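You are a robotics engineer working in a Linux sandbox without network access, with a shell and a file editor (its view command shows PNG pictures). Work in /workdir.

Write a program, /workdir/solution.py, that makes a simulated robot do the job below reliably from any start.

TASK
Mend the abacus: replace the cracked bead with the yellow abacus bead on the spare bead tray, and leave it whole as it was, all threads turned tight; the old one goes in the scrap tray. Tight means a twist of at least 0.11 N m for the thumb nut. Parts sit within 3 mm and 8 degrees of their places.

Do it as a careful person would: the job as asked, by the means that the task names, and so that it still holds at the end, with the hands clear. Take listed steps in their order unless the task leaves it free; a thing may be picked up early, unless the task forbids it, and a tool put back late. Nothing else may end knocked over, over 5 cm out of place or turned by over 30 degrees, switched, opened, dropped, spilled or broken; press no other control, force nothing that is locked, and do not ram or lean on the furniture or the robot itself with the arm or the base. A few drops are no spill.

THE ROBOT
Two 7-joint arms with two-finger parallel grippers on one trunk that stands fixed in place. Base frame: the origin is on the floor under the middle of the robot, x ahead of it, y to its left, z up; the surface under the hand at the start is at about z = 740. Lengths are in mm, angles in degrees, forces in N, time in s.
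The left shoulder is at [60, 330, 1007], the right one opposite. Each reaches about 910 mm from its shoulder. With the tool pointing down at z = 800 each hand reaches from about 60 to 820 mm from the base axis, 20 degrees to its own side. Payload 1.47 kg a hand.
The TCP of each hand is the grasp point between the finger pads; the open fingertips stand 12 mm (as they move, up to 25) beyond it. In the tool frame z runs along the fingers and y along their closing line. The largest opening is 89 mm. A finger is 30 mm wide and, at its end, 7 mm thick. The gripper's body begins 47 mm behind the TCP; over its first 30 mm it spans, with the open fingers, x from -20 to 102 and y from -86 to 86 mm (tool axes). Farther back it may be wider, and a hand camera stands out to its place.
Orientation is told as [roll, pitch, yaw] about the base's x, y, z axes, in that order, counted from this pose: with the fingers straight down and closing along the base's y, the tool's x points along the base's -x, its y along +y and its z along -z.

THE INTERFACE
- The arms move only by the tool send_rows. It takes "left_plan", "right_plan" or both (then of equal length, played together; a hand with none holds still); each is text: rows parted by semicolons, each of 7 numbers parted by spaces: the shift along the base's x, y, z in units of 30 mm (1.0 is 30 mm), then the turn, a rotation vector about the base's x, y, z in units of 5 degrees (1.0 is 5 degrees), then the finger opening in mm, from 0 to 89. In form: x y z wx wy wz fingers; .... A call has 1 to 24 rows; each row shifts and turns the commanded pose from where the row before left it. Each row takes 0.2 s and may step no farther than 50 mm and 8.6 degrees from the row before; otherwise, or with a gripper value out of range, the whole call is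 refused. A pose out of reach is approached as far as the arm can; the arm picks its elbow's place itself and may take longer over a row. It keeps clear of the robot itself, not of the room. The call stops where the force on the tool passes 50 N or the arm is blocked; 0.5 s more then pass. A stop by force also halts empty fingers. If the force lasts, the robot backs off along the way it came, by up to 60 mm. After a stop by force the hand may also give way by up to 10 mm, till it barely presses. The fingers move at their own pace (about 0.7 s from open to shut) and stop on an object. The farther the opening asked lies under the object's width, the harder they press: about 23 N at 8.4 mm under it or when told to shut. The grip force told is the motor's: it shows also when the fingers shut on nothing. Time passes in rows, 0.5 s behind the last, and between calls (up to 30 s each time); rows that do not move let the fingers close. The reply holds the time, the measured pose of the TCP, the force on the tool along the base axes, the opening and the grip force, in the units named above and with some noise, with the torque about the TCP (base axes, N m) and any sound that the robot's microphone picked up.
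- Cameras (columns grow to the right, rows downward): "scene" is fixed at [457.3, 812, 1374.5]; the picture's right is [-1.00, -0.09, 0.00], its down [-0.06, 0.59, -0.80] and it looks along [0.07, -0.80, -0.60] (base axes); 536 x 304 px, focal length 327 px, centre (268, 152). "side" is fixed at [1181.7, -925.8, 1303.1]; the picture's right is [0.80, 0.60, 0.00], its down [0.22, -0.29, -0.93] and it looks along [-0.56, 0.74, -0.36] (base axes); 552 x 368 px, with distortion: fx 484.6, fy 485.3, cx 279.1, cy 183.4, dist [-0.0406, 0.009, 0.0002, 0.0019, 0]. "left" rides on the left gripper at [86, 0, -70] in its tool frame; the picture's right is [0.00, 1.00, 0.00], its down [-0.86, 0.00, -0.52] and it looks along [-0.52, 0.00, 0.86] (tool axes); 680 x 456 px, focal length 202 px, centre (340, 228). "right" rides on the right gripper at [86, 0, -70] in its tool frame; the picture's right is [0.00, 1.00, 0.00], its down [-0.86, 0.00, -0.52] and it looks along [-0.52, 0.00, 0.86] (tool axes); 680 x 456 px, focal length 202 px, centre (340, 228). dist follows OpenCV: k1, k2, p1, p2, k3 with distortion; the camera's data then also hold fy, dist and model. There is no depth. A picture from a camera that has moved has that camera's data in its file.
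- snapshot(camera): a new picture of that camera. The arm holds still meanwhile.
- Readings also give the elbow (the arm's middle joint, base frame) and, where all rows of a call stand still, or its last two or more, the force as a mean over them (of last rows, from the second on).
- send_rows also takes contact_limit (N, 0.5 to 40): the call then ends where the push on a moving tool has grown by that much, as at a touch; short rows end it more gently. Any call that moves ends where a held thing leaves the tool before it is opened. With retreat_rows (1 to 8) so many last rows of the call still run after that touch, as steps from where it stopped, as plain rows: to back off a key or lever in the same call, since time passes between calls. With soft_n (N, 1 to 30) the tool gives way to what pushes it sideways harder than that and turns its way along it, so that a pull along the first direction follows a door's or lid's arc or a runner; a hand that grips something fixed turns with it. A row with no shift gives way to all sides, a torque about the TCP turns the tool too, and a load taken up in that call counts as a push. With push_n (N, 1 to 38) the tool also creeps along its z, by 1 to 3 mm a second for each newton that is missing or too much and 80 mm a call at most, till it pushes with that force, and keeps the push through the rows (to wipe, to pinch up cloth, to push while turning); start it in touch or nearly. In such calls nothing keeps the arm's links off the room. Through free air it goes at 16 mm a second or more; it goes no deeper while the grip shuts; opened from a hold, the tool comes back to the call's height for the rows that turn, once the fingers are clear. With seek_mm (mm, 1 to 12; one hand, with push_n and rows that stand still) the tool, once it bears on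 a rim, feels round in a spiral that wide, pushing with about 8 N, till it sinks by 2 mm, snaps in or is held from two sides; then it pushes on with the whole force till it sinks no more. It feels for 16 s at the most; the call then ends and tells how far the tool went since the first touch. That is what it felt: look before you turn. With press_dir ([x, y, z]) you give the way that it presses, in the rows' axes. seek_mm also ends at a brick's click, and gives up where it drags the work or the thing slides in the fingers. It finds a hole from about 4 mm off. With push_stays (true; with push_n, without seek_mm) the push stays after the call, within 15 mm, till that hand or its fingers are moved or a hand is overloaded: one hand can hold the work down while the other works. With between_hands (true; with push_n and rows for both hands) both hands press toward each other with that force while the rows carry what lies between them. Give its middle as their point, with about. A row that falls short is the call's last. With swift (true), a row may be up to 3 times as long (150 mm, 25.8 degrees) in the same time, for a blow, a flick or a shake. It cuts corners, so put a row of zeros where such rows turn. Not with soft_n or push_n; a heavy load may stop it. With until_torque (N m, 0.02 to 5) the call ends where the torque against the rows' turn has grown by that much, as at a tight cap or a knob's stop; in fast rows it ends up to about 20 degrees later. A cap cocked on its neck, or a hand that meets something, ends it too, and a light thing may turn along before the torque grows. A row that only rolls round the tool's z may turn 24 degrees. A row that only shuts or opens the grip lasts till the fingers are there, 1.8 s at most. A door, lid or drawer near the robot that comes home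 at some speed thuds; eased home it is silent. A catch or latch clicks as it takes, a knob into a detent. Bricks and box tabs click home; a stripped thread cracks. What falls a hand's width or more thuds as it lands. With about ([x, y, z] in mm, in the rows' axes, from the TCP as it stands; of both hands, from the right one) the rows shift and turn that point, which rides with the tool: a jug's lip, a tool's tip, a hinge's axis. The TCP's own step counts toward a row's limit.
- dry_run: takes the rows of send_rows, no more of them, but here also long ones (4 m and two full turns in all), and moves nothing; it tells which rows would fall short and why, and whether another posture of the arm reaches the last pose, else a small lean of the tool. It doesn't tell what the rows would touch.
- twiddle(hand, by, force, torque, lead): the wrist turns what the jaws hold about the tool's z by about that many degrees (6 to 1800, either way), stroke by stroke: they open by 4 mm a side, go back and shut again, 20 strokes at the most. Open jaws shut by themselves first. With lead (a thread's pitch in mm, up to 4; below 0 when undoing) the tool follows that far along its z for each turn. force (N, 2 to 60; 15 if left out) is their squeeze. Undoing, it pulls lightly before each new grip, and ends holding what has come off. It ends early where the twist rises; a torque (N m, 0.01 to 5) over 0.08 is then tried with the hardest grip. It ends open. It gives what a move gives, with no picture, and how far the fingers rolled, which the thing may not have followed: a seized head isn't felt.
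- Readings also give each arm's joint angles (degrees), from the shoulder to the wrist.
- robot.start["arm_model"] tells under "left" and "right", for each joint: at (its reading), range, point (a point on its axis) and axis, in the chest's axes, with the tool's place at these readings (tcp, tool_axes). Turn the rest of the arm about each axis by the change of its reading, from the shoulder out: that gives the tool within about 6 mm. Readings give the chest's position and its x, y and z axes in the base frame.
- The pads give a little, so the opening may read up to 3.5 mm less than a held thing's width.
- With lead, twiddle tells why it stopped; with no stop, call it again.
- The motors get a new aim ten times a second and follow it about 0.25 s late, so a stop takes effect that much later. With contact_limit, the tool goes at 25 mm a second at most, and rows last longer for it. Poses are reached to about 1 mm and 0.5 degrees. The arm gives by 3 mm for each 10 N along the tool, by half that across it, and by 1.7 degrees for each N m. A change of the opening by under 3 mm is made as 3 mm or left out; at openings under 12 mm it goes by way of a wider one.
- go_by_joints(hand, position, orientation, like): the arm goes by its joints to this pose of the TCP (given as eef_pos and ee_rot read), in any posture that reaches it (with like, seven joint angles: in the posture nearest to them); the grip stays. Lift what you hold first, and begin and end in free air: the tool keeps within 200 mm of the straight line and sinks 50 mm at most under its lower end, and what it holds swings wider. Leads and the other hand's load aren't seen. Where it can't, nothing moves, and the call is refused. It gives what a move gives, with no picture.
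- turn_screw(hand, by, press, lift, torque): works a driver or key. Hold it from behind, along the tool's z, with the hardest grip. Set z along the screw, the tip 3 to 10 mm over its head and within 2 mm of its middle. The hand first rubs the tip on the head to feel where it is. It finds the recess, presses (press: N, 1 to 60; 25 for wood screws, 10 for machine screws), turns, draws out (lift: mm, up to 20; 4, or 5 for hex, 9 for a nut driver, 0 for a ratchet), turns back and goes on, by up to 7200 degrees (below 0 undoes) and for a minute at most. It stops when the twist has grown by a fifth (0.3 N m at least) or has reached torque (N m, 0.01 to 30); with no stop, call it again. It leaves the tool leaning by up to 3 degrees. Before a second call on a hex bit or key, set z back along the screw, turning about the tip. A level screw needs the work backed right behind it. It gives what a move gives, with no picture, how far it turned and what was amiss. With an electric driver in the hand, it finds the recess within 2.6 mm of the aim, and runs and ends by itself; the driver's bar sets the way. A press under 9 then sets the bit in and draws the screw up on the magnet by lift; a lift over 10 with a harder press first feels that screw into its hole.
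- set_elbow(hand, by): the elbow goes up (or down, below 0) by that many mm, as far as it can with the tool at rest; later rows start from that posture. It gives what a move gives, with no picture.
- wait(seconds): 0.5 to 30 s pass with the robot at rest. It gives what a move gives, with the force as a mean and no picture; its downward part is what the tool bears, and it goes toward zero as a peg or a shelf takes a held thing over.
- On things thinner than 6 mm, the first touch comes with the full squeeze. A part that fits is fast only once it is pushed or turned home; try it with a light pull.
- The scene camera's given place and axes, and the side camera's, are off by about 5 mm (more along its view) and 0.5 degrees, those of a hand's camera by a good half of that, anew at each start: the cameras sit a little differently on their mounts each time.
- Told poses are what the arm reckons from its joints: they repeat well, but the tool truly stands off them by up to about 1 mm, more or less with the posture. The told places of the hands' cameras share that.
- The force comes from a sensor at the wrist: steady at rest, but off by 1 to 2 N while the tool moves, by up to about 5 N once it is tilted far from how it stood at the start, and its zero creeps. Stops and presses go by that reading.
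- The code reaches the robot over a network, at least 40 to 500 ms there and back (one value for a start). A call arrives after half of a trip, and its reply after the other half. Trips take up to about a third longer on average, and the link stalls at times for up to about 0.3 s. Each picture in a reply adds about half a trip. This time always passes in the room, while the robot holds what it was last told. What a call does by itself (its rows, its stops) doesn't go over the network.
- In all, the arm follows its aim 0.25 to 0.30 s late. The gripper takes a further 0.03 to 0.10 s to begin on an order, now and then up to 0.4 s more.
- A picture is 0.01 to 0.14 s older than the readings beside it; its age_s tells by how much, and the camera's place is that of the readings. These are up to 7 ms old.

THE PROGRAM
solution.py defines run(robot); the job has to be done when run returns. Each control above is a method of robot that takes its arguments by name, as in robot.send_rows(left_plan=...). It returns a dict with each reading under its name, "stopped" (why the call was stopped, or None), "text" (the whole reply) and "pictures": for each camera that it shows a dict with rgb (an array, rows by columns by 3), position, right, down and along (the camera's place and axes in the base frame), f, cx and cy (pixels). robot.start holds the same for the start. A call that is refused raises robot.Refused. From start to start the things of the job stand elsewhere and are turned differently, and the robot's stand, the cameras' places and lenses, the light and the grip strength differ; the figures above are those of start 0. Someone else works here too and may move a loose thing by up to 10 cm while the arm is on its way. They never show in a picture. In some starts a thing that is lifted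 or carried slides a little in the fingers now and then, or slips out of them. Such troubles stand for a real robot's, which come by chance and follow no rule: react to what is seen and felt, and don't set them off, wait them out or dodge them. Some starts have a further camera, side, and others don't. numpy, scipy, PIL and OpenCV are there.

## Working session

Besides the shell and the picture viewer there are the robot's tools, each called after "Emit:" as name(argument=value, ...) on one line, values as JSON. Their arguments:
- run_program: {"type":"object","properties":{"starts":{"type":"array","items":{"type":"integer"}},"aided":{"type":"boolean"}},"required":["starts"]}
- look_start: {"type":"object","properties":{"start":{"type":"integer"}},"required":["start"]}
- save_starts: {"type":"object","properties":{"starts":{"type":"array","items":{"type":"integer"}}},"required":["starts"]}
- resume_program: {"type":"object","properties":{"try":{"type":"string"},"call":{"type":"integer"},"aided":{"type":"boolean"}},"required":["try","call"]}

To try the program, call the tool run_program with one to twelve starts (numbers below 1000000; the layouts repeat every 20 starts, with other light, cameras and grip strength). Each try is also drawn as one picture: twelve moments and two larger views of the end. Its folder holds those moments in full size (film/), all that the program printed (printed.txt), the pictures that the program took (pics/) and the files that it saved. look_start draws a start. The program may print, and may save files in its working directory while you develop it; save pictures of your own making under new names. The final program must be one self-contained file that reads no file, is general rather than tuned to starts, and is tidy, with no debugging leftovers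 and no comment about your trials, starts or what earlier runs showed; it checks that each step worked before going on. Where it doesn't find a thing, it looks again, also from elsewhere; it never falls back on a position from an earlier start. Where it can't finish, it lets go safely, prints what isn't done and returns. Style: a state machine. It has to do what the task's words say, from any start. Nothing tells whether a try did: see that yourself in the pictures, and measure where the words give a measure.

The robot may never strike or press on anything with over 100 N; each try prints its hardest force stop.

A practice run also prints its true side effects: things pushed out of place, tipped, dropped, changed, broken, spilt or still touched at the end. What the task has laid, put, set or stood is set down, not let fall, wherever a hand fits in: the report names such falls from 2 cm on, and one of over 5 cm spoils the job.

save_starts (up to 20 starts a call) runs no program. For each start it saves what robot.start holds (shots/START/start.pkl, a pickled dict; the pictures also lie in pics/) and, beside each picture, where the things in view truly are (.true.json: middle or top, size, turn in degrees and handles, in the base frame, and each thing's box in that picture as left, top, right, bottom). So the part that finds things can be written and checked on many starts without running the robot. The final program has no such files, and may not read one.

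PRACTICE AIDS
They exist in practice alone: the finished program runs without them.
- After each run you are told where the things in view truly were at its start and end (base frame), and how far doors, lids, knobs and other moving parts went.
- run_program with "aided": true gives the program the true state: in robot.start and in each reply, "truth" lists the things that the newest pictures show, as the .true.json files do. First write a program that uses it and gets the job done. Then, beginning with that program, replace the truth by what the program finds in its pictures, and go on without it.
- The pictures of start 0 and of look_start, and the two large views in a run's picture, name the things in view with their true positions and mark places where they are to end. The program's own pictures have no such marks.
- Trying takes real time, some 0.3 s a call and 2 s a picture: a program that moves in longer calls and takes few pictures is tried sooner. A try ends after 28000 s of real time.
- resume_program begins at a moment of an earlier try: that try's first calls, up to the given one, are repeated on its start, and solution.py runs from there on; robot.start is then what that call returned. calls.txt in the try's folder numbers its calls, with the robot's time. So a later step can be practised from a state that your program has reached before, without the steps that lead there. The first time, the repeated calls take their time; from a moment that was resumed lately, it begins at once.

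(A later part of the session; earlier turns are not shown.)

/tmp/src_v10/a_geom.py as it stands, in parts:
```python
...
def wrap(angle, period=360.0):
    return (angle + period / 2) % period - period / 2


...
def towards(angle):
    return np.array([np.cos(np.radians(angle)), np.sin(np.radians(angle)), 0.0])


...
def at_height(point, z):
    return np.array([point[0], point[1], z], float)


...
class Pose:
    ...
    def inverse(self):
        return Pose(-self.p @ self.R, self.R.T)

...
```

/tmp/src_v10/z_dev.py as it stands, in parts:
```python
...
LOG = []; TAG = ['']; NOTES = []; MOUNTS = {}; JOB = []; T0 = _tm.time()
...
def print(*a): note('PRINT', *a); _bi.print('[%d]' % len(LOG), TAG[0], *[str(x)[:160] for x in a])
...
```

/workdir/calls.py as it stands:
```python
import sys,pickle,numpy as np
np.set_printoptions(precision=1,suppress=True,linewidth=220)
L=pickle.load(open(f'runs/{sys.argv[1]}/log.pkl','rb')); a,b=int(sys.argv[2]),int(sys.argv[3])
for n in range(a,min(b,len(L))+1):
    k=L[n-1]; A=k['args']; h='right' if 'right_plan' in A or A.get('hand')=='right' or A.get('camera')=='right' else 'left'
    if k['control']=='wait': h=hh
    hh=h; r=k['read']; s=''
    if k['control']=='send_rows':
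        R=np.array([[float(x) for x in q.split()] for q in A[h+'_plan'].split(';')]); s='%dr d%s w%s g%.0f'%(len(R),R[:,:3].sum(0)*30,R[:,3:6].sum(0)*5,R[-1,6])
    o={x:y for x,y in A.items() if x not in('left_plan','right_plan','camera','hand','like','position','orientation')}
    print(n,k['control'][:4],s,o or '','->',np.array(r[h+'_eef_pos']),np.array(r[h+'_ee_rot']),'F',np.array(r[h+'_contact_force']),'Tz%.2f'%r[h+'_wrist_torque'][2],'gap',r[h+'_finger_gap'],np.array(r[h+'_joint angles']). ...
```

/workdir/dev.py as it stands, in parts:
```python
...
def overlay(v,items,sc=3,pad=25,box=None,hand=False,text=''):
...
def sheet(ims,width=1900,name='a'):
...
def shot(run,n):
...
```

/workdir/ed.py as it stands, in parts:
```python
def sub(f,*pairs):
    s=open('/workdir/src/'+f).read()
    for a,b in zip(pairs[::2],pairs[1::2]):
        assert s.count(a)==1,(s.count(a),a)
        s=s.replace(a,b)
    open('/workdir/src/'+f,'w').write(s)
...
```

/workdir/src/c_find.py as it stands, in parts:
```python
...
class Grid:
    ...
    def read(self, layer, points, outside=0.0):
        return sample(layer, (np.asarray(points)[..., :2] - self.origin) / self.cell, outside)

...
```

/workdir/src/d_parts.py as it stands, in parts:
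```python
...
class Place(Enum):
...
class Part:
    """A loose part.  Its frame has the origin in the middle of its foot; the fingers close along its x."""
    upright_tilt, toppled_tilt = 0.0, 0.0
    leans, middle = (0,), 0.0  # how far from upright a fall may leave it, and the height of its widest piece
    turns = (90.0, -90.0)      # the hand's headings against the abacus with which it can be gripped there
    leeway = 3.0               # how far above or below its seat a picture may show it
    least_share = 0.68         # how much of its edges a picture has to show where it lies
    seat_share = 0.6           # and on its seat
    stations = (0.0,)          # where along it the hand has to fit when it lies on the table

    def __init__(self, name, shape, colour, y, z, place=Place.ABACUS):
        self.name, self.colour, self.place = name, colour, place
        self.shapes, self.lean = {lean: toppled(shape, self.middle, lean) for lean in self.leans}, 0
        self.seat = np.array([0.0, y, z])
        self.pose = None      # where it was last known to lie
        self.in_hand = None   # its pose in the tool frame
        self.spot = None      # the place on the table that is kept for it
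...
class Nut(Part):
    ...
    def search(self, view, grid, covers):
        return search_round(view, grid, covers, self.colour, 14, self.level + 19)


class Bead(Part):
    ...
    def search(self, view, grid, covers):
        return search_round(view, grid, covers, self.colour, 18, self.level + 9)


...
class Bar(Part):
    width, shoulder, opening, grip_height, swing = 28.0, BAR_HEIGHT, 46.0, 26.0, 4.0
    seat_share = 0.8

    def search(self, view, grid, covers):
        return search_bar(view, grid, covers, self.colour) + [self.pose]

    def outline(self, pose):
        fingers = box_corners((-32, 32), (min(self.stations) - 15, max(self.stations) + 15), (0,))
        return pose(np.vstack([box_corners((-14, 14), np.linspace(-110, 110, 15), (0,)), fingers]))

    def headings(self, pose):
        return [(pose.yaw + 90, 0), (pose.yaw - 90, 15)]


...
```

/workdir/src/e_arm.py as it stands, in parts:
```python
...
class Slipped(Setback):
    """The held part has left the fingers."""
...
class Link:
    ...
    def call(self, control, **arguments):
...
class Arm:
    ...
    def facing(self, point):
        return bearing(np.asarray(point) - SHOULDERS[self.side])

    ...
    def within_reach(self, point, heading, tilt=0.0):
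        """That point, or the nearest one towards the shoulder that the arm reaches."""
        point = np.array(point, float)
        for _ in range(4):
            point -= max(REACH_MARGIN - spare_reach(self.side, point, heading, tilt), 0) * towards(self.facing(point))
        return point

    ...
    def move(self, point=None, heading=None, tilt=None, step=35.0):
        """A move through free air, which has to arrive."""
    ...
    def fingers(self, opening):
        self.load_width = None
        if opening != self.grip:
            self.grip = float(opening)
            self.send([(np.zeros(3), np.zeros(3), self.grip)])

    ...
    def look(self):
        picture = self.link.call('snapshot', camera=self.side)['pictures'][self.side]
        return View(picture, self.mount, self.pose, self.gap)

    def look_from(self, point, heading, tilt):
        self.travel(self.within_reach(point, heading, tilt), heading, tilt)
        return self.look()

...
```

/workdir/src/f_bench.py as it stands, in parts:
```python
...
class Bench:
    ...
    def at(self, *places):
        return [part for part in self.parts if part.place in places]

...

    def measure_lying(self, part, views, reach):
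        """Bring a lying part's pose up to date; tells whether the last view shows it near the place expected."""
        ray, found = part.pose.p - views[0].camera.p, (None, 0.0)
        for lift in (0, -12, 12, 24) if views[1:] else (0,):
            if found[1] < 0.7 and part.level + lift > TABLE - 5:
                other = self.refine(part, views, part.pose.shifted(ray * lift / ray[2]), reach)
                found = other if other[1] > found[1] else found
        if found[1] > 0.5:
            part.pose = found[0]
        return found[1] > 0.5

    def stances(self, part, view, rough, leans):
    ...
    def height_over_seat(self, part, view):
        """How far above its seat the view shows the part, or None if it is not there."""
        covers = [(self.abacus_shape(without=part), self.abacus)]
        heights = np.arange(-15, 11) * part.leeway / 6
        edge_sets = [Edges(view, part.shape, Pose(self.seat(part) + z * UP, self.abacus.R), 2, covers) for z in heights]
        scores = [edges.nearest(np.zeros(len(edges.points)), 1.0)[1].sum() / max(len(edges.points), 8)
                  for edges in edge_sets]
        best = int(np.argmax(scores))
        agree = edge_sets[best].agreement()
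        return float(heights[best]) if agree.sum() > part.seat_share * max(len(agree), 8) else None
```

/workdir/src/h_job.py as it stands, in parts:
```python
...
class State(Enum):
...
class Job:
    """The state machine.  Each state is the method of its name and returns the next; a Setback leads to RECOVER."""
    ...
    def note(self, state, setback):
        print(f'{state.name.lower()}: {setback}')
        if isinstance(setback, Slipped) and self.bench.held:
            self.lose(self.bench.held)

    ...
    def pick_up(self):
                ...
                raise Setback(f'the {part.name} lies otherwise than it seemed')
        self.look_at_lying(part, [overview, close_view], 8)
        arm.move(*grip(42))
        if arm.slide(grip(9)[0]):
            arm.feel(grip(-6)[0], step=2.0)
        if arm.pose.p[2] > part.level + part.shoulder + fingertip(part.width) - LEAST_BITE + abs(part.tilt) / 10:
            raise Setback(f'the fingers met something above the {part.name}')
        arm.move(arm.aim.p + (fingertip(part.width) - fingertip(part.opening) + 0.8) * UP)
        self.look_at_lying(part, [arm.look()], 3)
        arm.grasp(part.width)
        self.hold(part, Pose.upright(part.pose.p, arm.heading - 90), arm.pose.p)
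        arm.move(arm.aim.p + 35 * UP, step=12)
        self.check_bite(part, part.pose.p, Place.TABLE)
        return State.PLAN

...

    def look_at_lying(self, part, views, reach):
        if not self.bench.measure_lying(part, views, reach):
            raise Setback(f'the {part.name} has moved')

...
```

```bash
cd /workdir && awk -F'[][ ]' '$2>=195 && $2<=216' runs/030_start141/notes.txt | cut -c1-170; echo ...; awk -F'[][ ]' '$2>=259 && $2<=350' runs/030_start141/notes.txt | cut -c1-170
```

```text
[195 313s]    feel False to [634.1 534.  774.9] at [634.1 533.7 774.9] F[ 0.7  0.2 -0.6]
[196 315s]    feel True to [634.1 534.  751.9] at [634.4 533.7 765.6] F[0.9 0.5 0.1]
[198 318s]    feel False to [634.4 533.7 787.6] at [634.1 534.  787.8] F[0.7 0.2 0.1]
[199 319s] == take_off:cracked bead left wall 928
[204 326s]    measure_abacus True [585.5  14.  739.6] 27.6 s0.87
[206 331s]    feel False to [581.4  11.9 892.6] at [581.6  12.1 891.2] F[1.1 0.4 0.2]
[207 331s]    measure_abacus True [585.5  13.8 739.5] 27.6 s0.86
[209 335s]    feel True to [581.4  11.7 847.5] at [581.2  11.6 848.6] F[1.1 0.3 0.6]
[210 336s]    feel False to [581.4  11.7 847.5] at [581.3  11.5 848.5] F[0.7 0.8 2.3]
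[211 336s]    measure_abacus True [585.4  13.8 739.2] 27.7 s0.91
[214 343s]    feel False to [581.4  11.7 959.9] at [581.5  11.6 959.8] F[1.  0.2 0. ]
[215 343s]    measure_held [-13.7   0.3  28.1] [-0.1  0.1  0. ] bite 9 s0.55
[215 343s] == scrap:cracked bead left wall 1007
...
[261 406s]    refine beam [634.7 533.6 740. ] -74.7 s0.89
[261 406s]    refine beam [588.1 520.8 740. ] -74.7 s0.62
[261 406s]    refine beam [682.  546.4 740. ] -74.8 s0.55
[261 406s]    refine beam [540.2 507.7 740. ] -74.6 s0.55
[261 406s]    refine beam [723.6 557.7 740. ] -74.8 s0.51
[261 406s]    refine beam [634.7 533.5 740. ] -74.7 s0.89
[264 409s]    refine beam [634.2 533.3 739.3] -74.7 s0.83
[266 413s]    feel False to [634.2 533.3 774.3] at [634.5 533.2 774.5] F[0.7 0.1 0.4]
[267 415s]    feel True to [634.2 533.3 759.3] at [634.8 533.2 763.6] F[0.5 0.  0.7]
[269 416s]    refine beam [632.7 526.6 739.3] -74.7 s0.66
[272 418s]    measure_held [-3.5  0.3 26.2] [-0.4 -0.1 -0.3] bite 11 s0.64
[272 418s] == put_on:beam left wall 1148
[276 425s]    measure_held [-3.4 -0.  25.9] [ 0.1 -0.1 -0.3] bite 11 s0.60
[276 425s]    measure_abacus True [585.1  13.6 739.7] 27.7 s0.92
[279 427s]    measure_held [-3.3  0.3 26.6] [-0.2 -0.1 -0.2] bite 11 s0.61
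[281 430s]    feel True to [587.   11.  924.3] at [586.9  10.6 946.4] F[0.6 0.  0.5]
[282 431s]    ease_down EASE at [586.9  10.6 946.4] rot [ -0.1   0.2 117.5] F[ 1.1 -0.6  4.2]
[283 432s]    feel True to [586.9  10.6 924.3] at [586.8  10.7 946.4] F[0.5 0.1 0.9]
[284 434s]    ease_down EASE at [586.4  11.1 946.4] rot [ -0.3   0.3 117.6] F[0.3 0.3 4.7]
[285 435s]    feel True to [586.4  11.1 924.3] at [586.4  11.1 946.5] F[0.4 0.1 0.7]
[286 436s]    ease_down EASE at [586.6  11.  946.5] rot [ -0.2   0.2 117.6] F[-0.2  0.9  4.6]
[287 438s]    feel True to [586.6  11.  924.3] at [586.5  11.1 946.5] F[0.6 0.2 0.7]
[288 439s]    ease_down EASE at [586.4  11.  946.5] rot [ -0.3   0.4 117.5] F[ 1.9 -0.9  4.1]
[289 440s]    feel True to [586.4  11.  924.3] at [586.2  11.2 946.5] F[0.5 0.3 0.6]
[289 440s] PRINT put_on: the beam stopped 66 mm short
[289 440s] == recover:beam left wall 1281
[290 442s]    feel False to [586.2  11.2 962. ] at [585.7  11.5 962. ] F[ 0.5  0.1 -0.3]
[291 442s] == put_on:beam left wall 1288
[294 444s]    measure_held [-3.4  0.  26. ] [-0.  -0.1 -0.3] bite 11 s0.63
[294 444s]    measure_abacus True [585.6  13.5 739.6] 27.6 s0.88
[297 446s]    measure_held [-3.3  0.1 26.6] [-0.2 -0.1 -0.2] bite 11 s0.60
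[299 449s]    feel True to [587.2  10.5 924.2] at [586.9  10.4 946.3] F[0.8 0.  0.4]
[300 451s]    ease_down EASE at [586.9  10.3 946.3] rot [  0.    0.  117.3] F[ 1.  -0.4  3.8]
[301 452s]    feel True to [586.9  10.3 924.2] at [586.9  10.4 946.3] F[0.5 0.2 0.7]
[302 454s]    ease_down EASE at [586.5  11.  946.4] rot [ -0.1  -0.3 117.3] F[-0.4  1.1  5. ]
[303 455s]    feel True to [586.5  11.  924.2] at [586.3  11.1 946.4] F[0.4 0.2 0.9]
[304 456s]    ease_down EASE at [586.5  10.9 946.4] rot [ -0.1  -0.1 117.3] F[ 0.7 -0.3  4.4]
[305 457s]    feel True to [586.5  10.9 924.2] at [586.4  11.  946.4] F[0.5 0.  0.8]
[306 459s]    ease_down EASE at [586.2  11.3 946.4] rot [ -0.2   0.  117.4] F[-0.1  0.6  4.8]
[307 460s]    feel True to [586.2  11.3 924.2] at [586.1  11.4 946.4] F[0.4 0.4 0.9]
[307 460s] PRINT put_on: the beam stopped 66 mm short
[307 460s] == recover:beam left wall 1402
[308 462s]    feel False to [586.1  11.4 962. ] at [585.1  11.3 961.9] F[ 0.7  0.1 -0.3]
[309 462s] == put_on:beam left wall 1407
[309 462s] == park:beam left wall 1407
[311 466s]    measure_held [-3.4  0.2 26. ] [-0.  -0.1 -0.3] bite 11 s0.63
[314 472s]    feel False to [637.2 523.1 775. ] at [637.4 523.  775.7] F[ 0.8  0.1 -0.1]
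[315 474s]    feel True to [637.2 523.1 752. ] at [637.7 523.3 765.5] F[ 0.6 -0.1  0.8]
[317 477s]    feel False to [636.8 522.6 786.1] at [637.3 523.1 787. ] F[0.8 0.2 0.2]
[318 479s] == pick_up:beam left wall 1431
[321 481s]    refine beam [690.6 537.4 740. ] -74.9 s0.94
[321 481s]    refine beam [643.3 524.6 740. ] -74.9 s0.70
[321 481s]    refine beam [730.6 548.2 740. ] -74.9 s0.83
[321 481s]    refine beam [595.2 511.7 740. ] -74.9 s0.55
[321 481s]    refine beam [778.7 561.1 740. ] -74.9 s0.82
[321 481s]    refine beam [634.9 522.4 740. ] -74.9 s0.67
[324 484s]    refine beam [689.7 536.6 739.1] -75.0 s0.82
[326 488s]    feel False to [689.7 536.6 774.1] at [689.4 536.9 774.1] F[1.  0.1 0.1]
[327 490s]    feel True to [689.7 536.6 759.1] at [689.5 536.6 763.5] F[0.8 0.1 0.6]
[329 491s]    refine beam [689.8 536.5 739.5] -74.9 s0.98
[332 493s]    measure_held [ 0.5  0.3 25.9] [-0.1 -0.1 -0.1] bite 11 s0.95
[332 493s] == put_on:beam left wall 1447
[336 500s]    measure_held [ 0.5  0.  25.9] [ 0.2 -0.1 -0.2] bite 11 s0.92
[336 500s]    measure_abacus True [585.3  13.8 739.7] 27.6 s0.88
[339 502s]    measure_held [ 0.   0.1 27. ] [ 0.2 -0.1  0. ] bite 10 s0.91
[341 507s]    feel False to [585.4  14.  924.7] at [585.3  14.2 924.1] F[ 0.7  0.1 -0.2]
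[342 509s]    feel False to [585.4  14.  884.7] at [585.2  14.  884.8] F[ 0.9  0.1 -0.3]
[343 511s]    feel True to [585.4  14.  872.7] at [585.3  14.1 879.5] F[1.1 0.  0.9]
[343 511s]    lower_onto off -1.1779974555570334 F[1.1 0.  0.9]
[345 514s]    feel False to [585.3  14.1 901.4] at [585.3  13.8 901.9] F[ 1.3  0.2 -0.1]
[348 515s]    measure_abacus True [585.6  13.4 739.4] 27.8 s0.94
[348 515s]    height_over_seat ('beam', -0.5)
[348 515s] == pick_up:third red bead left wall 1517
```

```bash
cd /workdir && python3 -c "
from dev import *
ims=[]
for n in (261,264,269,272):
    v,b=shot('030_start141',n); p=b.beam
    ims.append(overlay(v,[(p.shape,p.pose if p.place is not Place.HAND else v.tool*p.in_hand)],1.5,box=(100,0,600,456)))
sheet(ims,1600)
"; cat > t43.py <<'E'
import re,glob
for f in sorted(glob.glob('runs/0[23][0-9]_*/notes.txt'))[-60:]:
    L=open(f).read().split('\n'); out=[]
    for i,l in enumerate(L):
        m=re.search(r'refine (beam|top rail) .* s(\d\.\d\d)',l)
        if m and i and 'feel' in L[i-1]:
            j=i-1
            while 'feel' in L[j]: j-=1
            out.append(m[1][0]+L[j].split(' s')[-1]+'>'+m[2])
    print(f[5:17],*out)
E
python3 t43.py
```

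```text
024_start10/
024_start13/
024_start7/n
024_start8/n
025_start10/
025_start13/
025_start7/n
025_start8/n
026_start1/n
026_start10/
026_start12/
026_start13/
027_start100 b0.83>0.89 t0.96>0.91
027_start101 b0.81>0.96 t1.00>1.00
027_start102 b0.83>0.93 t1.00>0.99
027_start103 b0.78>0.91 t0.99>0.94
027_start104 b0.78>0.89 t0.97>0.95
027_start105 b0.86>0.91 t1.00>0.95
027_start106 b0.85>0.94 t1.00>0.98
027_start107 b0.82>0.90 t0.93>0.91
027_start108 b0.84>0.91 t0.98>0.96
027_start109 b0.82>0.94 t1.00>0.96
027_start110 b0.85>0.95 t1.00>0.99
027_start111 b0.80>0.93 t1.00>0.98
028_start112 b0.86>0.91 t0.99>0.96
028_start113
028_start114 b0.81>0.93 t0.95>0.95
028_start115
028_start116 b0.81>0.91 t0.96>0.92
028_start117 b0.88>0.90 t1.00>0.98
028_start118 b0.81>0.94 t0.97>0.92 t0.98>0.96
028_start119 b0.81>0.93 t0.94>0.90
028_start120 b0.78>0.87 b0.79>0.88 t0.97>0.95 t0.97>0.94
028_start121 b0.81>0.93 t0.99>0.97
028_start122 b0.83>0.94 t1.00>0.97
028_start123 b0.79>0.97 t0.99>0.94
029_start113 b0.84>0.99 t1.00>0.99
029_start115 b0.82>0.92 t0.98>0.97
029_start133 b0.80>0.93 t0.97>0.92
029_start135 b0.78>0.92 t0.98>0.94
029_start153 b0.84>0.94 t1.00>0.99
029_start155 b0.84>0.98 t1.00>0.99
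029_start173 b0.81>0.96 t1.00>0.97
029_start175 b0.82>0.92 t0.99>0.97
029_start193 b0.87>0.98 t0.98>0.99
029_start195 b0.84>0.95 t1.00>1.00
029_start213 b0.80>0.84 t0.92>0.93
029_start215 b0.82>0.92 t0.98>0.94
030_start140 b0.84>0.92 t1.00>1.00
030_start141 b0.83>0.66 b0.82>0.98 t1.00>0.99
030_start142 b0.78>0.91 t0.95>0.90
030_start143 b0.79>0.94
030_start144 b0.85>0.90 t1.00>0.95
030_start145 b0.83>0.94 t1.00>0.96
030_start146 b0.83>0.91 t1.00>0.94
030_start147 b0.81>0.94 t1.00>0.95
030_start148 b0.80>0.92 t0.98>0.93
030_start149
030_start150 b0.85>0.93 t1.00>0.98
030_start233 b0.80>0.98 t1.00>0.99
```

View /workdir/v/a.png

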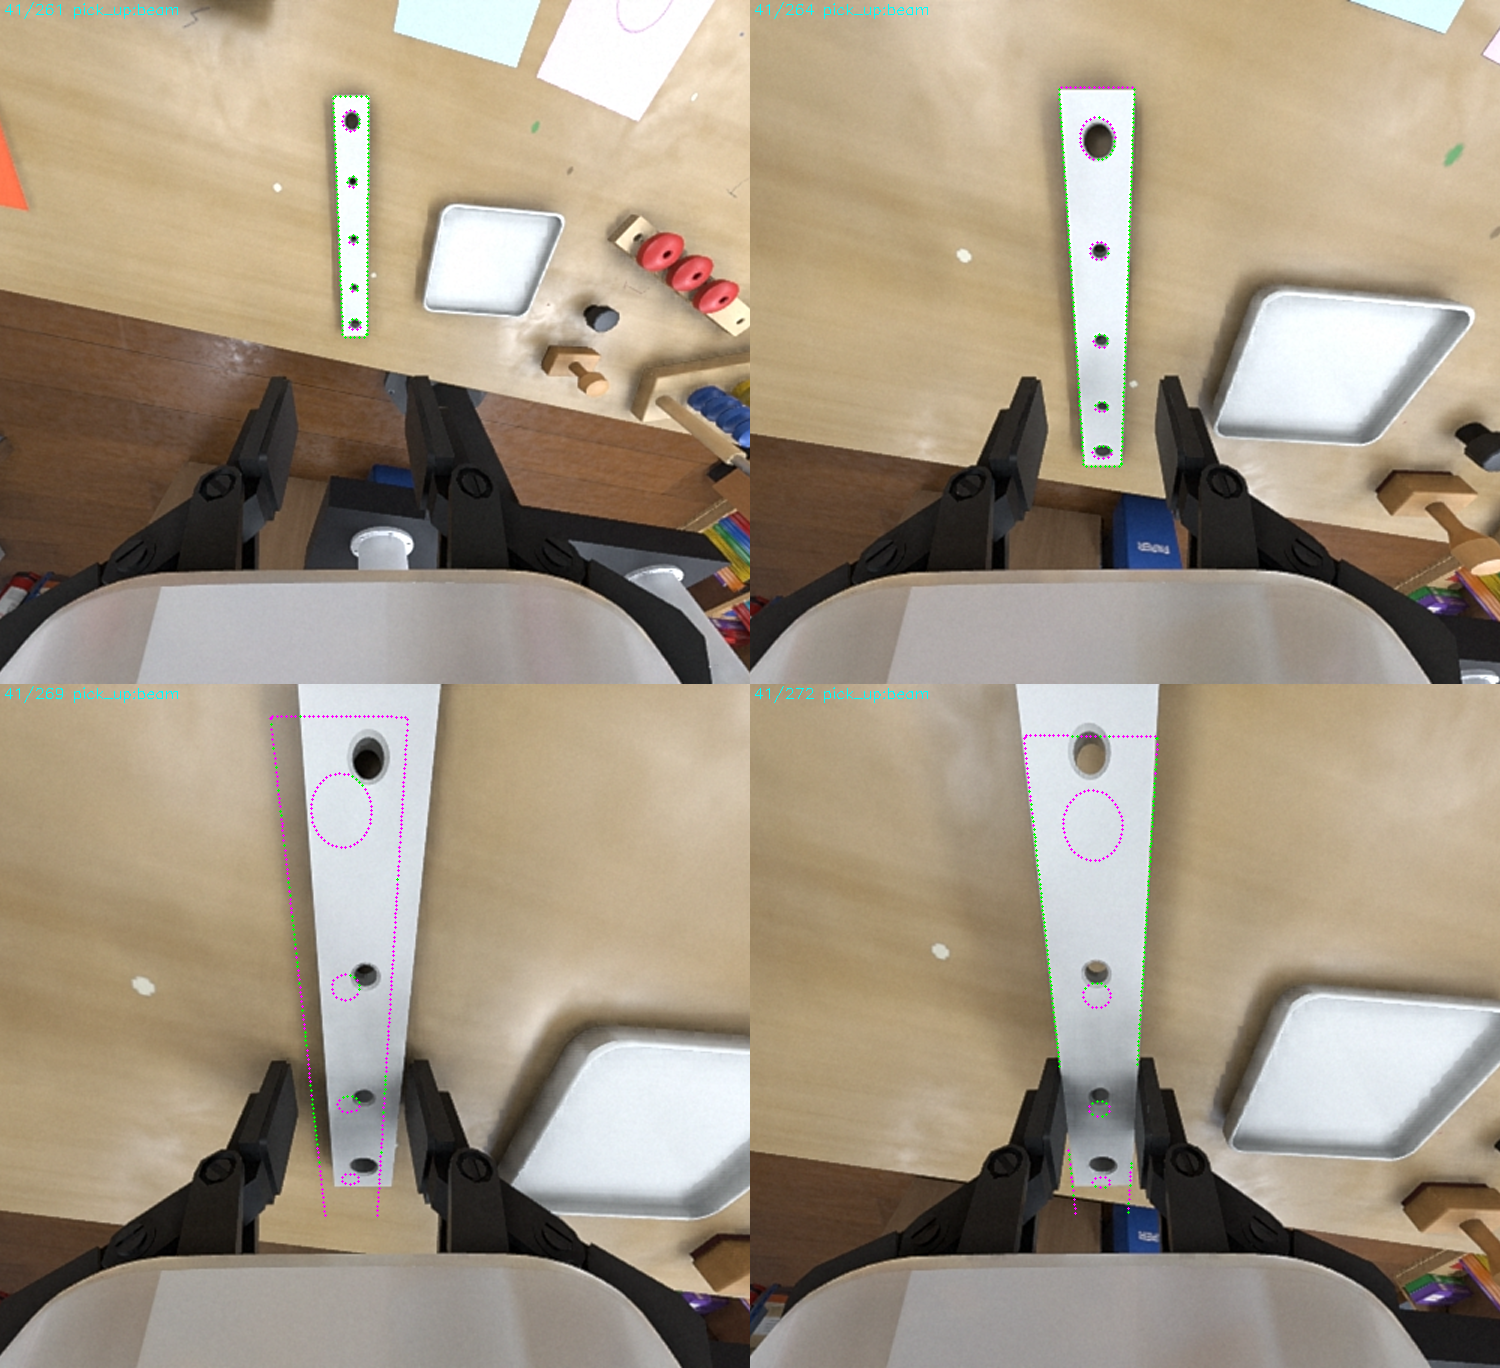

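```bash
cd /workdir && cat > t43.py <<'E'
import re,glob,collections
S=collections.defaultdict(list)
for f in sorted(glob.glob('runs/02[7-9]_*/notes.txt')+glob.glob('runs/03*/notes.txt')):
    L=open(f).read().split('\n')
    for i,l in enumerate(L):
        m=re.search(r'refine (.*) \[.* s(\d\.\d\d)',l)
        if m and i and 'feel' in L[i-1] and 'measure_held' in ''.join(L[i+1:i+3]): S[m[1].split()[-2 if 'bead' in m[1] else -1]].append((float(m[2]),f[5:17]))
for k,v in S.items(): print(k,len(v),sorted(v)[:6])
E
python3 t43.py
```

```text
spare 45 [(0.92, '027_start103'), (0.97, '030_start148'), (1.0, '027_start100'), (1.0, '027_start101'), (1.0, '027_start102'), (1.0, '027_start104')]
beam 46 [(0.66, '030_start141'), (0.84, '029_start213'), (0.88, '028_start120'), (0.89, '027_start100'), (0.89, '027_start104'), (0.9, '027_start107')]
red 135 [(0.91, '027_start104'), (0.91, '030_start148'), (0.92, '029_start213'), (0.92, '029_start213'), (0.93, '030_start144'), (0.94, '030_start144')]
rail 44 [(0.9, '028_start119'), (0.9, '030_start142'), (0.91, '027_start100'), (0.91, '027_start107'), (0.92, '028_start116'), (0.92, '029_start133')]
nut 44 [(0.76, '027_start104'), (0.83, '028_start121'), (0.83, '029_start175'), (0.84, '030_start148'), (0.85, '028_start116'), (0.85, '029_start193')]
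```

```bash
cd /workdir && cat > /tmp/e.py <<'E'
from ed import *
sub('f_bench.py', "if agree.sum() > part.seat_share * max(len(agree), 8) else None", "if agree.sum() > part.close_share * max(len(agree), 8) else None")
sub('d_parts.py', """    least_share = 0.68         # how much of its edges a picture has to show where it lies
    seat_share = 0.6           # and on its seat
""", """    least_share = 0.68         # how much of its edges a search has to find
    close_share = 0.55         # and how much a close look at its place
""")
sub('d_parts.py', """    seat_share = 0.8
""", """    close_share = 0.75
""")
sub('f_bench.py', "def measure_lying(self, part, views, reach):", "def measure_lying(self, part, views, reach, least=0.5):")
sub('f_bench.py', """        if found[1] > 0.5:
            part.pose = found[0]
        return found[1] > 0.5
""", """        if found[1] > least:
            part.pose = found[0]
        return found[1] > least
""")
sub('h_job.py', """    def look_at_lying(self, part, views, reach):
        if not self.bench.measure_lying(part, views, reach):""", """    def look_at_lying(self, part, views, reach, least=0.5):
        if not self.bench.measure_lying(part, views, reach, least):""")
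sub('h_job.py', "self.look_at_lying(part, [arm.look()], 3)", "self.look_at_lying(part, [arm.look()], 3, part.close_share if self.attempt < 4 else 0.5)")
E
PYTHONPATH=. python3 /tmp/e.py; cat x1.py x3.py; cat mk.sh; grep -n "" runs/027_start111/printed.txt | head -20
```

```text
_hold = Job.hold; _done = Counter(); _rs = np.random.RandomState(int(_tm.time() * 1000) % 100000)
_WANT = {('unscrew', 'thumb nut'): 1, ('pick_up', 'third red bead'): 1, ('pick_up', 'first red bead'): 1, ('pick_up', 'top rail'): 1, ('pick_up', 'thumb nut'): 3, ('take_off', 'third red bead'): 1}
def _drop(self, part, pose, tcp):
    _hold(self, part, pose, tcp); arm = self.arm; key = (TAG[0].split(':')[0], part.name)
    if _done[key] < _WANT.get(key, 0):
        _done[key] += 1; h = _rs.uniform(25, 45) if key[0] != 'unscrew' else _rs.uniform(15, 30)
        arm.slide(at_height(arm.aim.p, tcp[2] + h)); arm.fingers(part.width + 5); self.link.call('wait', seconds=1); note('DROP', key, h)
        raise Slipped('practice drop')
Job.hold = _drop
_plan = Job.plan; _n = [0, 0]; _rs = np.random.RandomState(int(_tm.time() * 1000) % 100000)
_lying = Job.look_at_lying
def _lenient(self, part, views, reach):
    if part.tilt > -20 or views[1:]: _lying(self, part, views, reach)
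Job.look_at_lying = _lenient
def _topple(self):
    bench, arm, nut, spare = self.bench, self.arm, self.bench.nut, self.bench.spare
    if self.abacus_lost or bench.scrap_tray is None or spare.pose is None: return _plan(self)
    if _n[1] < 3:
        self.part = spare
        if spare.place is Place.UNKNOWN: return State.LOCATE
        if spare.place is Place.TABLE:
            if _n[1] == 0: _n[1] = 1; spare.upright_tilt = -28.0
            return State.PICK_UP
        if spare.lean: note('LEAN', spare.lean); return State.STAND_UP
        if _n[1] == 1:
            _n[1] = 2; del spare.upright_tilt
            t = copy(spare); t.upright_tilt = 57.0; spot = free_spot(bench, [arm], t, bench.room(spare))
            arm.travel(at_height(spot.p, TRAVEL), arm.unwound(spot.yaw + 90, spot.p), 57.0); arm.feel(spot.p + 12 * UP)
            self.let_go(spare, Place.TABLE); self.lose(spare); arm.square_up(spot.p); note('ON RIM')
            return State.PLAN
        print('spare upright in hand', dict((s.name, c) for (s, p), c in self.visits.items() if s.name in ('PICK_UP', 'STAND_UP', 'LOCATE')))
        _n[1] = 3; self.visits.clear()
        return State.PARK
    if nut.place is Place.ABACUS: return _plan(self)
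    self.part = nut
    if nut.place is Place.UNKNOWN: return State.LOCATE
    if nut.place is Place.TABLE: return State.PICK_UP
    if nut.lean: note('LEAN', nut.lean); return State.STAND_UP
    print('upright in hand', _n[0], dict((s.name, c) for (s, p), c in self.visits.items() if s.name in ('PICK_UP', 'STAND_UP', 'LOCATE')))
    _n[0] += 1; self.visits.clear(); nut.spot = None
    if _n[0] > 4 or len(LOG) > 450: self.park(); return State.DONE
    bench.rail.spot = bench.beam.spot = None
    t = copy(nut); t.upright_tilt = 35.0; room = bench.room(nut); spot = free_spot(bench, [arm], t, room)
    for _ in range(200):
        t.upright_tilt = _rs.choice([-35.0, 40.0]); hd = arm.facing(spot.p) + _rs.uniform(-70, 70)
        if spot_clearance(t, room, spot.p[None], hd)[0] > 8 and spare_reach(arm.side, spot.p + 60 * UP, hd, t.tilt) > 60: break
    else: t.upright_tilt = 35.0; hd = arm.unwound(spot.yaw + 90, spot.p)
    arm.travel(spot.p + 48 * UP, hd, t.tilt); arm.fingers(44); self.link.call('wait', seconds=1); note('DROP', t.tilt, hd - arm.facing(spot.p))
    raise Slipped('practice drop')
Job.plan = _topple
_wrap(Bench, 'stances', lambda b, a, r: '%s %s' % (a[2].p, {l: round(float(max(o[0] for o in r if o[1] == l)), 2) for l in a[3]}))
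_wrap(Arm, 'slide', lambda m, a, r: abs(m.tilt) > 50 and 'tilt %.0f joints %s' % (m.tilt, m.read('joint angles')))
cat src/[a-y]_*.py src/z_dev.py $1 > solution.py
1:[75] park:thumb nut park: the part slipped out of the fingers
2:[449] pick_up:thumb nut pick_up: neither arm reaches there
3:[449] pick_up:thumb nut pick_up: neither arm reaches there
4:[449] pick_up:thumb nut pick_up: neither arm reaches there
5:[449] pick_up:thumb nut pick_up: neither arm reaches there
6:[449] pick_up:thumb nut pick_up: neither arm reaches there
7:[449] pick_up:thumb nut pick_up: neither arm reaches there
8:[449] pick_up:thumb nut pick_up: neither arm reaches there
9:[449] recover: Not done: the thumb nut is not in its place; the nut is not tight
10:calls 449 clock 636.6 wall 1597
```

```bash
cd /workdir && ls runs/030_start143 | head; ls runs | tail -5; grep -il "drop\|fell\|fall" runs/030_start143/*.txt runs/026_start1/*.txt runs/030_start142/*.txt; python3 calls.py 030_start143 110 114
```

```text
calls.txt
film
film.png
log.pkl
notes.txt
pics
printed.txt
solution.py
030_start147
030_start148
030_start149
030_start150
030_start233
runs/026_start1/notes.txt
runs/026_start1/printed.txt
110 send 1r d[0. 0. 0.] w[0. 0. 0.] g0  -> [684.6 113.2 922.5] [ 0.1 -0.1 86.1] F [-1.6 -0.1  0.3] Tz0.06 gap 28.1  
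111 send 8r d[ 0.   0.  31.6] w[0. 0. 0.] g0 {'contact_limit': 3.0} -> [684.6 114.1 954.5] [ 0.  -0.1 86.1] F [-0.2 -0.3 -0.4] Tz0.01 gap 28.1  
112 snap   -> [684.6 114.1 954.5] [ 0.  -0.1 86.1] F [-0.2 -0.3 -0.4] Tz0.01 gap 28.1  
113 send 1r d[ 0.   0.  30.5] w[0. 0. 0.] g0  -> [684.5 113.8 985.8] [-0.1  0.  86.1] F [-0.2 -0.3  0.4] Tz0.01 gap 0.0  stopped in row 1 (left hand): the held thing left the tool; the commanded pose is now the measured one
114 send 1r d[0. 0. 0.] w[0. 0. 0.] g46  -> [684.5 113.8 985.6] [ 0.  -0.1 86.1] F [-0.3 -0.3  0.3] Tz0.02 gap 45.6  
```

```bash
cd /workdir && printf 'def run(robot):\n    robot.wait(seconds=1)\n' > solution.py; sed -n 110,116p runs/030_start143/calls.txt
```

```text
110 193.8 s send_rows
111 196.1 s send_rows
112 196.3 s snapshot
113 197.5 s send_rows
114 198.9 s send_rows
115 199.1 s snapshot
116 202.4 s send_rows
```

Emit:
resume_program(try="030_start143", call=114)

```text
start 143: the program ran to its end; ended at 201 s after 1 calls; force stops 0; side effects: none; picture: runs/031_start143/film.png
truly, at the start (base frame, mm): abacus base middle [720.0, 97.0, 830.0], turned -93.0 degrees; blue abacus bead middle [722.0, 147.0, 773.0], turned -93.0 degrees; blue abacus bead middle [722.0, 147.0, 791.0], turned -93.0 degrees; blue abacus bead middle [722.0, 147.0, 809.0], turned -93.0 degrees; blue abacus bead middle [722.0, 147.0, 827.0], turned -93.0 degrees; yellow abacus bead middle [720.0, 97.0, 773.0], turned -93.0 degrees; yellow abacus bead middle [720.0, 97.0, 791.0], turned -93.0 degrees; yellow abacus bead middle [720.0, 97.0, 809.0], turned -93.0 degrees; yellow abacus bead middle [593.0, 382.0, 753.0], turned -66.0 degrees; green abacus bead middle [717.0, 48.0, 773.0], turned -93.0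 degrees; green abacus bead middle [717.0, 48.0, 791.0], turned -93.0 degrees; green abacus bead middle [717.0, 48.0, 809.0], turned -93.0 degrees; green abacus bead middle [717.0, 48.0, 827.0], turned -93.0 degrees; abacus beam middle [720.0, 97.0, 860.0], turned -93.0 degrees; red abacus bead middle [722.0, 147.0, 875.0], turned -93.0 degrees; red abacus bead middle [720.0, 97.0, 875.0], turned -93.0 degrees
truly, at the end (base frame, mm): abacus base middle [684.0, 114.0, 830.0], turned -93.0 degrees; blue abacus bead middle [687.0, 164.0, 773.0], turned -94.0 degrees; blue abacus bead middle [687.0, 164.0, 791.0], turned -94.0 degrees; blue abacus bead middle [687.0, 164.0, 809.0], turned -94.0 degrees; blue abacus bead middle [687.0, 164.0, 827.0], turned -94.0 degrees; yellow abacus bead middle [684.0, 114.0, 773.0], turned -94.0 degrees; yellow abacus bead middle [684.0, 114.0, 791.0], turned -94.0 degrees; yellow abacus bead middle [684.0, 114.0, 809.0], turned -94.0 degrees; yellow abacus bead middle [593.0, 382.0, 753.0], turned -66.0 degrees; green abacus bead middle [681.0, 64.0, 773.0], turned -93.0 degrees; green abacus bead middle [681.0, 64.0, 791.0], turned -93.0 degrees; green abacus bead middle [681.0, 64.0, 809.0], turned -93.0 degrees; green abacus bead middle [681.0, 64.0, 827.0], turned -93.0 degrees; abacus beam middle [684.0, 114.0, 860.0], turned -93.0 degrees; red abacus bead middle [687.0, 163.0, 875.0], turned -93.0 degrees; red abacus bead middle [684.0, 114.0, 875.0], turned -93.0 degrees
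```

```bash
cd /workdir && python3 calls.py 019_start1 248 254 | cut -c1-250; python3 calls.py 011_start42 168 173 | cut -c1-250;  python3 calls.py 027_start111 70 76 | cut -c1-250; python3 calls.py 026_start1 41 45 | cut -c1-250; python3 calls.py 019_start9 88 92 | cut -c1-250; python3 calls.py 011_start53 212 216 | cut -c1-250; python3 calls.py 028_start120 271 274 | cut -c1-250;python3 calls.py 030_start142 200 203 | cut -c1-250
```

```text
248 snap   -> [583.7  12.9 878.5] [ -0.1  -0.3 117.8] F [ 0.4 -1.2 -0.5] Tz0.01 gap 46.0  
249 send 1r d[0. 0. 0.] w[0. 0. 0.] g0  -> [584.4  13.4 879.1] [  0.2  -0.1 118.2] F [ 1.3  0.  -0.5] Tz0.13 gap 28.1  
250 send 17r d[ 0.   0.  75.5] w[0. 0. 0.] g0 {'contact_limit': 3.0} -> [583.7  12.6 953.8] [  0.2   0.  118. ] F [ 0.2 -0.4 -1.2] Tz0.00 gap 28.1  
251 snap   -> [583.7  12.6 953.8] [  0.2   0.  118. ] F [ 0.2 -0.4 -1.2] Tz0.00 gap 28.1  
252 send 1r d[ 0.   0.  29.9] w[0. 0. 0.] g0  -> [583.5  13.  983.9] [  0.2   0.  118. ] F [ 0.2 -0.7 -0.5] Tz0.00 gap 0.0  stopped in row 1 (left hand): the held thing left the tool; the commanded pose is now the measured one
253 send 1r d[0. 0. 0.] w[0. 0. 0.] g46  -> [583.6  13.  984. ] [  0.2   0.  118. ] F [ 0.2 -0.6 -0.7] Tz0.01 gap 45.6  
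254 send 1r d[ 0.2 -0.   1. ] w[0. 0. 0.] g46  -> [583.4  13.  984.8] [  0.2   0.  118. ] F [ 0.1 -1.1 -0.5] Tz0.00 gap 45.6  
168 send 1r d[0. 0. 0.] w[0. 0. 0.] g0  -> [ 537.4 -135.2  893.5] [ 0.1  0.3 49.4] F [0.3 1.1 0.7] Tz0.00 gap 34.5  
169 send 15r d[ 0.   0.  63.9] w[0. 0. 0.] g0 {'contact_limit': 3.0} -> [ 537.6 -135.3  957.6] [ 0.1  0.3 49.4] F [0.7 0.2 0.3] Tz-0.01 gap 33.9  
170 snap   -> [ 537.6 -135.3  957.6] [ 0.1  0.3 49.4] F [0.7 0.2 0.3] Tz-0.01 gap 33.9  
171 send 1r d[ 0.   0.  27.5] w[0. 0. 0.] g0  -> [ 538.  -135.4  985.5] [ 0.   0.3 49.4] F [1.1 0.4 1.3] Tz0.00 gap 33.9  
172 send 24r d[ 74.6 807.   -0.2] w[ 0.1  0.  70.6] g0  -> [557.   74.5 985.2] [-0.1 -0.1 67.8] F [0.9 0.6 0.3] Tz0.00 gap 0.0  stopped in row 7 (left hand): the held thing left the tool; the commanded pose is now the measured one
173 send 1r d[0. 0. 0.] w[0. 0. 0.] g52  -> [557.   74.1 985.1] [-0.1 -0.1 67.8] F [0.7 0.3 0.6] Tz-0.01 gap 51.9  
70 send 1r d[0. 0. 0.] w[0. 0. 0.] g0  -> [607.   80.3 947.8] [-0.2  0.   5.2] F [ 0.3 -0.7  0. ] Tz-0.02 gap 27.7  
71 send 13r d[0. 0. 0.] w[  0.   0. 300.] g0 {'push_n': 3} -> [607.3  80.6 948. ] [ -0.2  -0.1 -54.3] F [-0.2 -1.   3.5] Tz-0.01 gap 27.7  
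72 send 6r d[0. 0. 8.] w[0. 0. 0.] g0 {'contact_limit': 2.5} -> [607.   81.1 953.3] [ -0.2  -0.1 -54.3] F [ 0.2  0.  -0.4] Tz0.00 gap 27.7  
73 send 2r d[0.  0.  5.5] w[0. 0. 0.] g0 {'contact_limit': 3.0} -> [606.9  80.9 959.4] [ -0.2  -0.1 -54.3] F [ 0.   0.3 -0.4] Tz0.00 gap 27.7  
74 send 1r d[ 0.   0.  23.5] w[0. 0. 0.] g0  -> [606.7  80.5 983.1] [ -0.2  -0.2 -54.3] F [ 0.2 -0.1 -0.1] Tz0.00 gap 27.7  
75 send 24r d[-151.1   -9.3    0.6] w[   0.1   -0.2 -185.7] g0  -> [455.1  71.1 982.2] [  0.    0.2 119.7] F [ 0.2  0.1 -0.3] Tz0.00 gap 0.0  stopped in row 24 (left hand): the held thing left the tool; the commanded pose is now the measured one
76 send 1r d[0. 0. 0.] w[0. 0. 0.] g44  -> [455.2  71.1 982.5] [  0.    0.2 119.8] F [ 0.3  0.3 -0.1] Tz0.00 gap 44.3  
41 send 6r d[-35.2  -3.9 176.6] w[0. 0. 0.] g0  -> [610.3 390.9 984.9] [  -0.1  -28.  -149.8] F [-1.  -0.2 -0.1] Tz0.01 gap 34.4  
42 send 16r d[ 106.9 -325.     0. ] w[-19.8 -74.  -90.1] g0  -> [718.3  66.2 985.2] [ -0.3  56.9 119.6] F [ 1.2  3.1 -0.9] Tz-0.34 gap 34.4  
43 send 24r d[  -0.    -0.  -107.6] w[0. 0. 0.] g0 {'contact_limit': 3.0} -> [717.9  65.5 877.4] [ -0.2  56.9 119.7] F [ 1.5  3.7 -0.9] Tz-0.41 gap 34.4  
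44 send 24r d[  -0.    -0.  -107.6] w[0. 0. 0.] g0 {'contact_limit': 3.0} -> [719.1  65.6 771.1] [ -0.4  56.9 119.5] F [1.3 3.  1.8] Tz-0.32 gap 0.0  stopped in row 24 (left hand): the held thing left the tool; the commanded pose is now the measured 
45 send 1r d[0. 0. 0.] w[0. 0. 0.] g42  -> [719.1  65.6 771. ] [ -0.4  56.9 119.5] F [ 0.9  3.7 -0.5] Tz-0.35 gap 42.0  
88 send 6r d[  0.   -0.2 -23.1] w[0. 0. 0.] g44 {'contact_limit': 3.0} -> [544.  162.2 947.4] [ 0.2  0.  10.8] F [ 0.2 -0.4 -0.2] Tz0.00 gap 44.2  
89 snap   -> [544.  162.2 947.4] [ 0.2  0.  10.8] F [ 0.2 -0.4 -0.2] Tz0.00 gap 44.2  
90 send 1r d[0. 0. 0.] w[0. 0. 0.] g0  -> [544.2 162.1 947.8] [ 0.1  0.  10.8] F [ 0.4 -0.8 -0.1] Tz0.01 gap 27.5  
91 send 13r d[0. 0. 0.] w[  0.   0. 300.] g0 {'push_n': 3} -> [545.1 162.6 944.1] [ -0.2   0.1 -75.4] F [ 0.  -0.8 -0.4] Tz0.01 gap 0.0  stopped in row 13 (left hand): the held thing left the tool; the commanded pose is now the measured one
92 send 1r d[0. 0. 0.] w[0. 0. 0.] g44  -> [544.8 163.  944.2] [ -0.2   0.1 -75.4] F [ 0.  -0.1 -0.1] Tz0.01 gap 43.5  
212 send 1r d[-0.1  0.2 -2.1] w[-0.  -0.1  0. ] g46  -> [627.4 -67.4 923.4] [  0.1  -0.2 118.6] F [0.6 0.5 0.7] Tz0.00 gap 45.6  
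213 send 10r d[  0.    0.1 -42.9] w[0. 0. 0.] g46 {'contact_limit': 3.0} -> [627.  -66.8 880.8] [  0.1  -0.2 118.6] F [0.6 0.5 1.1] Tz0.00 gap 45.6  
214 send 1r d[0. 0. 0.] w[0. 0. 0.] g0  -> [626.9 -66.6 880.7] [  0.1   0.3 118.7] F [0.7 0.1 0.5] Tz-0.01 gap 27.9  
215 send 17r d[ 0.   0.  75.9] w[0. 0. 0.] g0 {'contact_limit': 3.0} -> [626.  -67.3 929.4] [  0.3   0.3 118.7] F [1.1 0.3 0.6] Tz-0.01 gap 6.0  stopped in row 12 (right hand): the held thing left the tool; the commanded pose is now the measured one
216 send 1r d[0. 0. 0.] w[0. 0. 0.] g46  -> [625.7 -67.7 929.3] [  0.2   0.3 118.7] F [0.5 0.2 0.2] Tz0.00 gap 46.0  
271 snap   -> [502.6  42.3 765.2] [-0.2 -0.1 90.4] F [ 0.  -0.5 -0.1] Tz0.00 gap 45.6  
272 send 1r d[0. 0. 0.] w[0. 0. 0.] g0  -> [502.7  42.3 764.9] [-0.2 -0.1 90.4] F [ 0.1 -0.2 -0.1] Tz0.01 gap 28.0  
273 send 3r d[ 0.  0. 35.] w[0. 0. 0.] g0  -> [502.6  42.  800.3] [-0.2 -0.1 90.4] F [ 0.  -0.4  0. ] Tz0.00 gap 0.0  stopped in row 3 (left hand): the held thing left the tool; the commanded pose is now the measured one
274 send 1r d[0. 0. 0.] w[0. 0. 0.] g46  -> [502.6  42.1 800.2] [-0.2 -0.1 90.4] F [ 0.2 -0.4 -0.1] Tz0.00 gap 45.9  
200 send 5r d[0. 0. 0.] w[0. 0. 0.] g0 {'push_n': 5, 'soft_n': 1, 'press_dir': [0, 0, -1]} -> [568.4 -94.2 925.9] [  -0.7    0.  -130.3] F [ 0.2 -0.1 -0.8] Tz-0.03 gap 28.1  
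201 send 8r d[  0.    0.  -34.1] w[0. 0. 0.] g0 {'contact_limit': 3.0} -> [568.7 -94.5 892.9] [  -0.6    0.3 -130.3] F [ 0.8 -1.2  1.5] Tz-0.07 gap 28.1  
202 send 8r d[  0.   0. -12.] w[0. 0. 0.] g0 {'contact_limit': 3.0} -> [568.4 -93.8 893.1] [  -0.9    0.1 -130.2] F [-2.7  2.5  3.9] Tz0.01 gap 5.9  stopped in row 3 (left hand): the force on the tool changed by as much as was asked; the commanded po
203 send 1r d[0. 0. 0.] w[0. 0. 0.] g46  -> [567.5 -93.1 892.8] [  -0.8    0.1 -130.2] F [-0.6  0.5 -0.1] Tz0.00 gap 45.9  
```

```bash
cd /workdir && cat > x4.py <<'E'
_park = Job.park; _n = [0]
def _dropping(self):
    seed = int(abs(self.link.robot.start['left_eef_pos'][0]) * 10 + abs(self.link.robot.start['right_eef_pos'][1]) * 10); _rs = np.random.RandomState(seed)
    want = self.bench.rail if seed % 3 else self.bench.beam
    if self.part is want and not _n[0]:
        _n[0] = len(LOG); arm = self.arm
        arm.move(arm.within_reach(arm.aim.p + [*_rs.normal(0, 1.2, 2), _rs.uniform(5, 30)], arm.heading, 0))
        arm.fingers(34); self.link.call('wait', seconds=1.5); note('DROP', want.name)
        raise Slipped('practice drop')
    return _park(self)
Job.park = _dropping
_plan = Job.plan
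def _short(self):
    if _n[0] and (not self.bench.at(Place.UNKNOWN) or len(LOG) > _n[0] + 35):
        self.arm.look_from(at_height(self.bench.abacus.p, 1040) - 60 * towards(self.arm.facing(self.bench.abacus.p)), self.arm.facing(self.bench.abacus.p), 20)
        for p in (self.bench.rail, self.bench.beam):
            if p.place is not Place.ABACUS: q = self.bench.abacus.inverse() * p.pose; print(p.name, p.place, q.p, wrap(q.yaw, 180))
        return State.DONE
    return _plan(self)
if SHORT: Job.plan = _short
E
(echo "SHORT = True"; cat x4.py) > /tmp/x.py; sh mk.sh /tmp/x.py; python3 -c "import solution"
```

```text
(no output)
```

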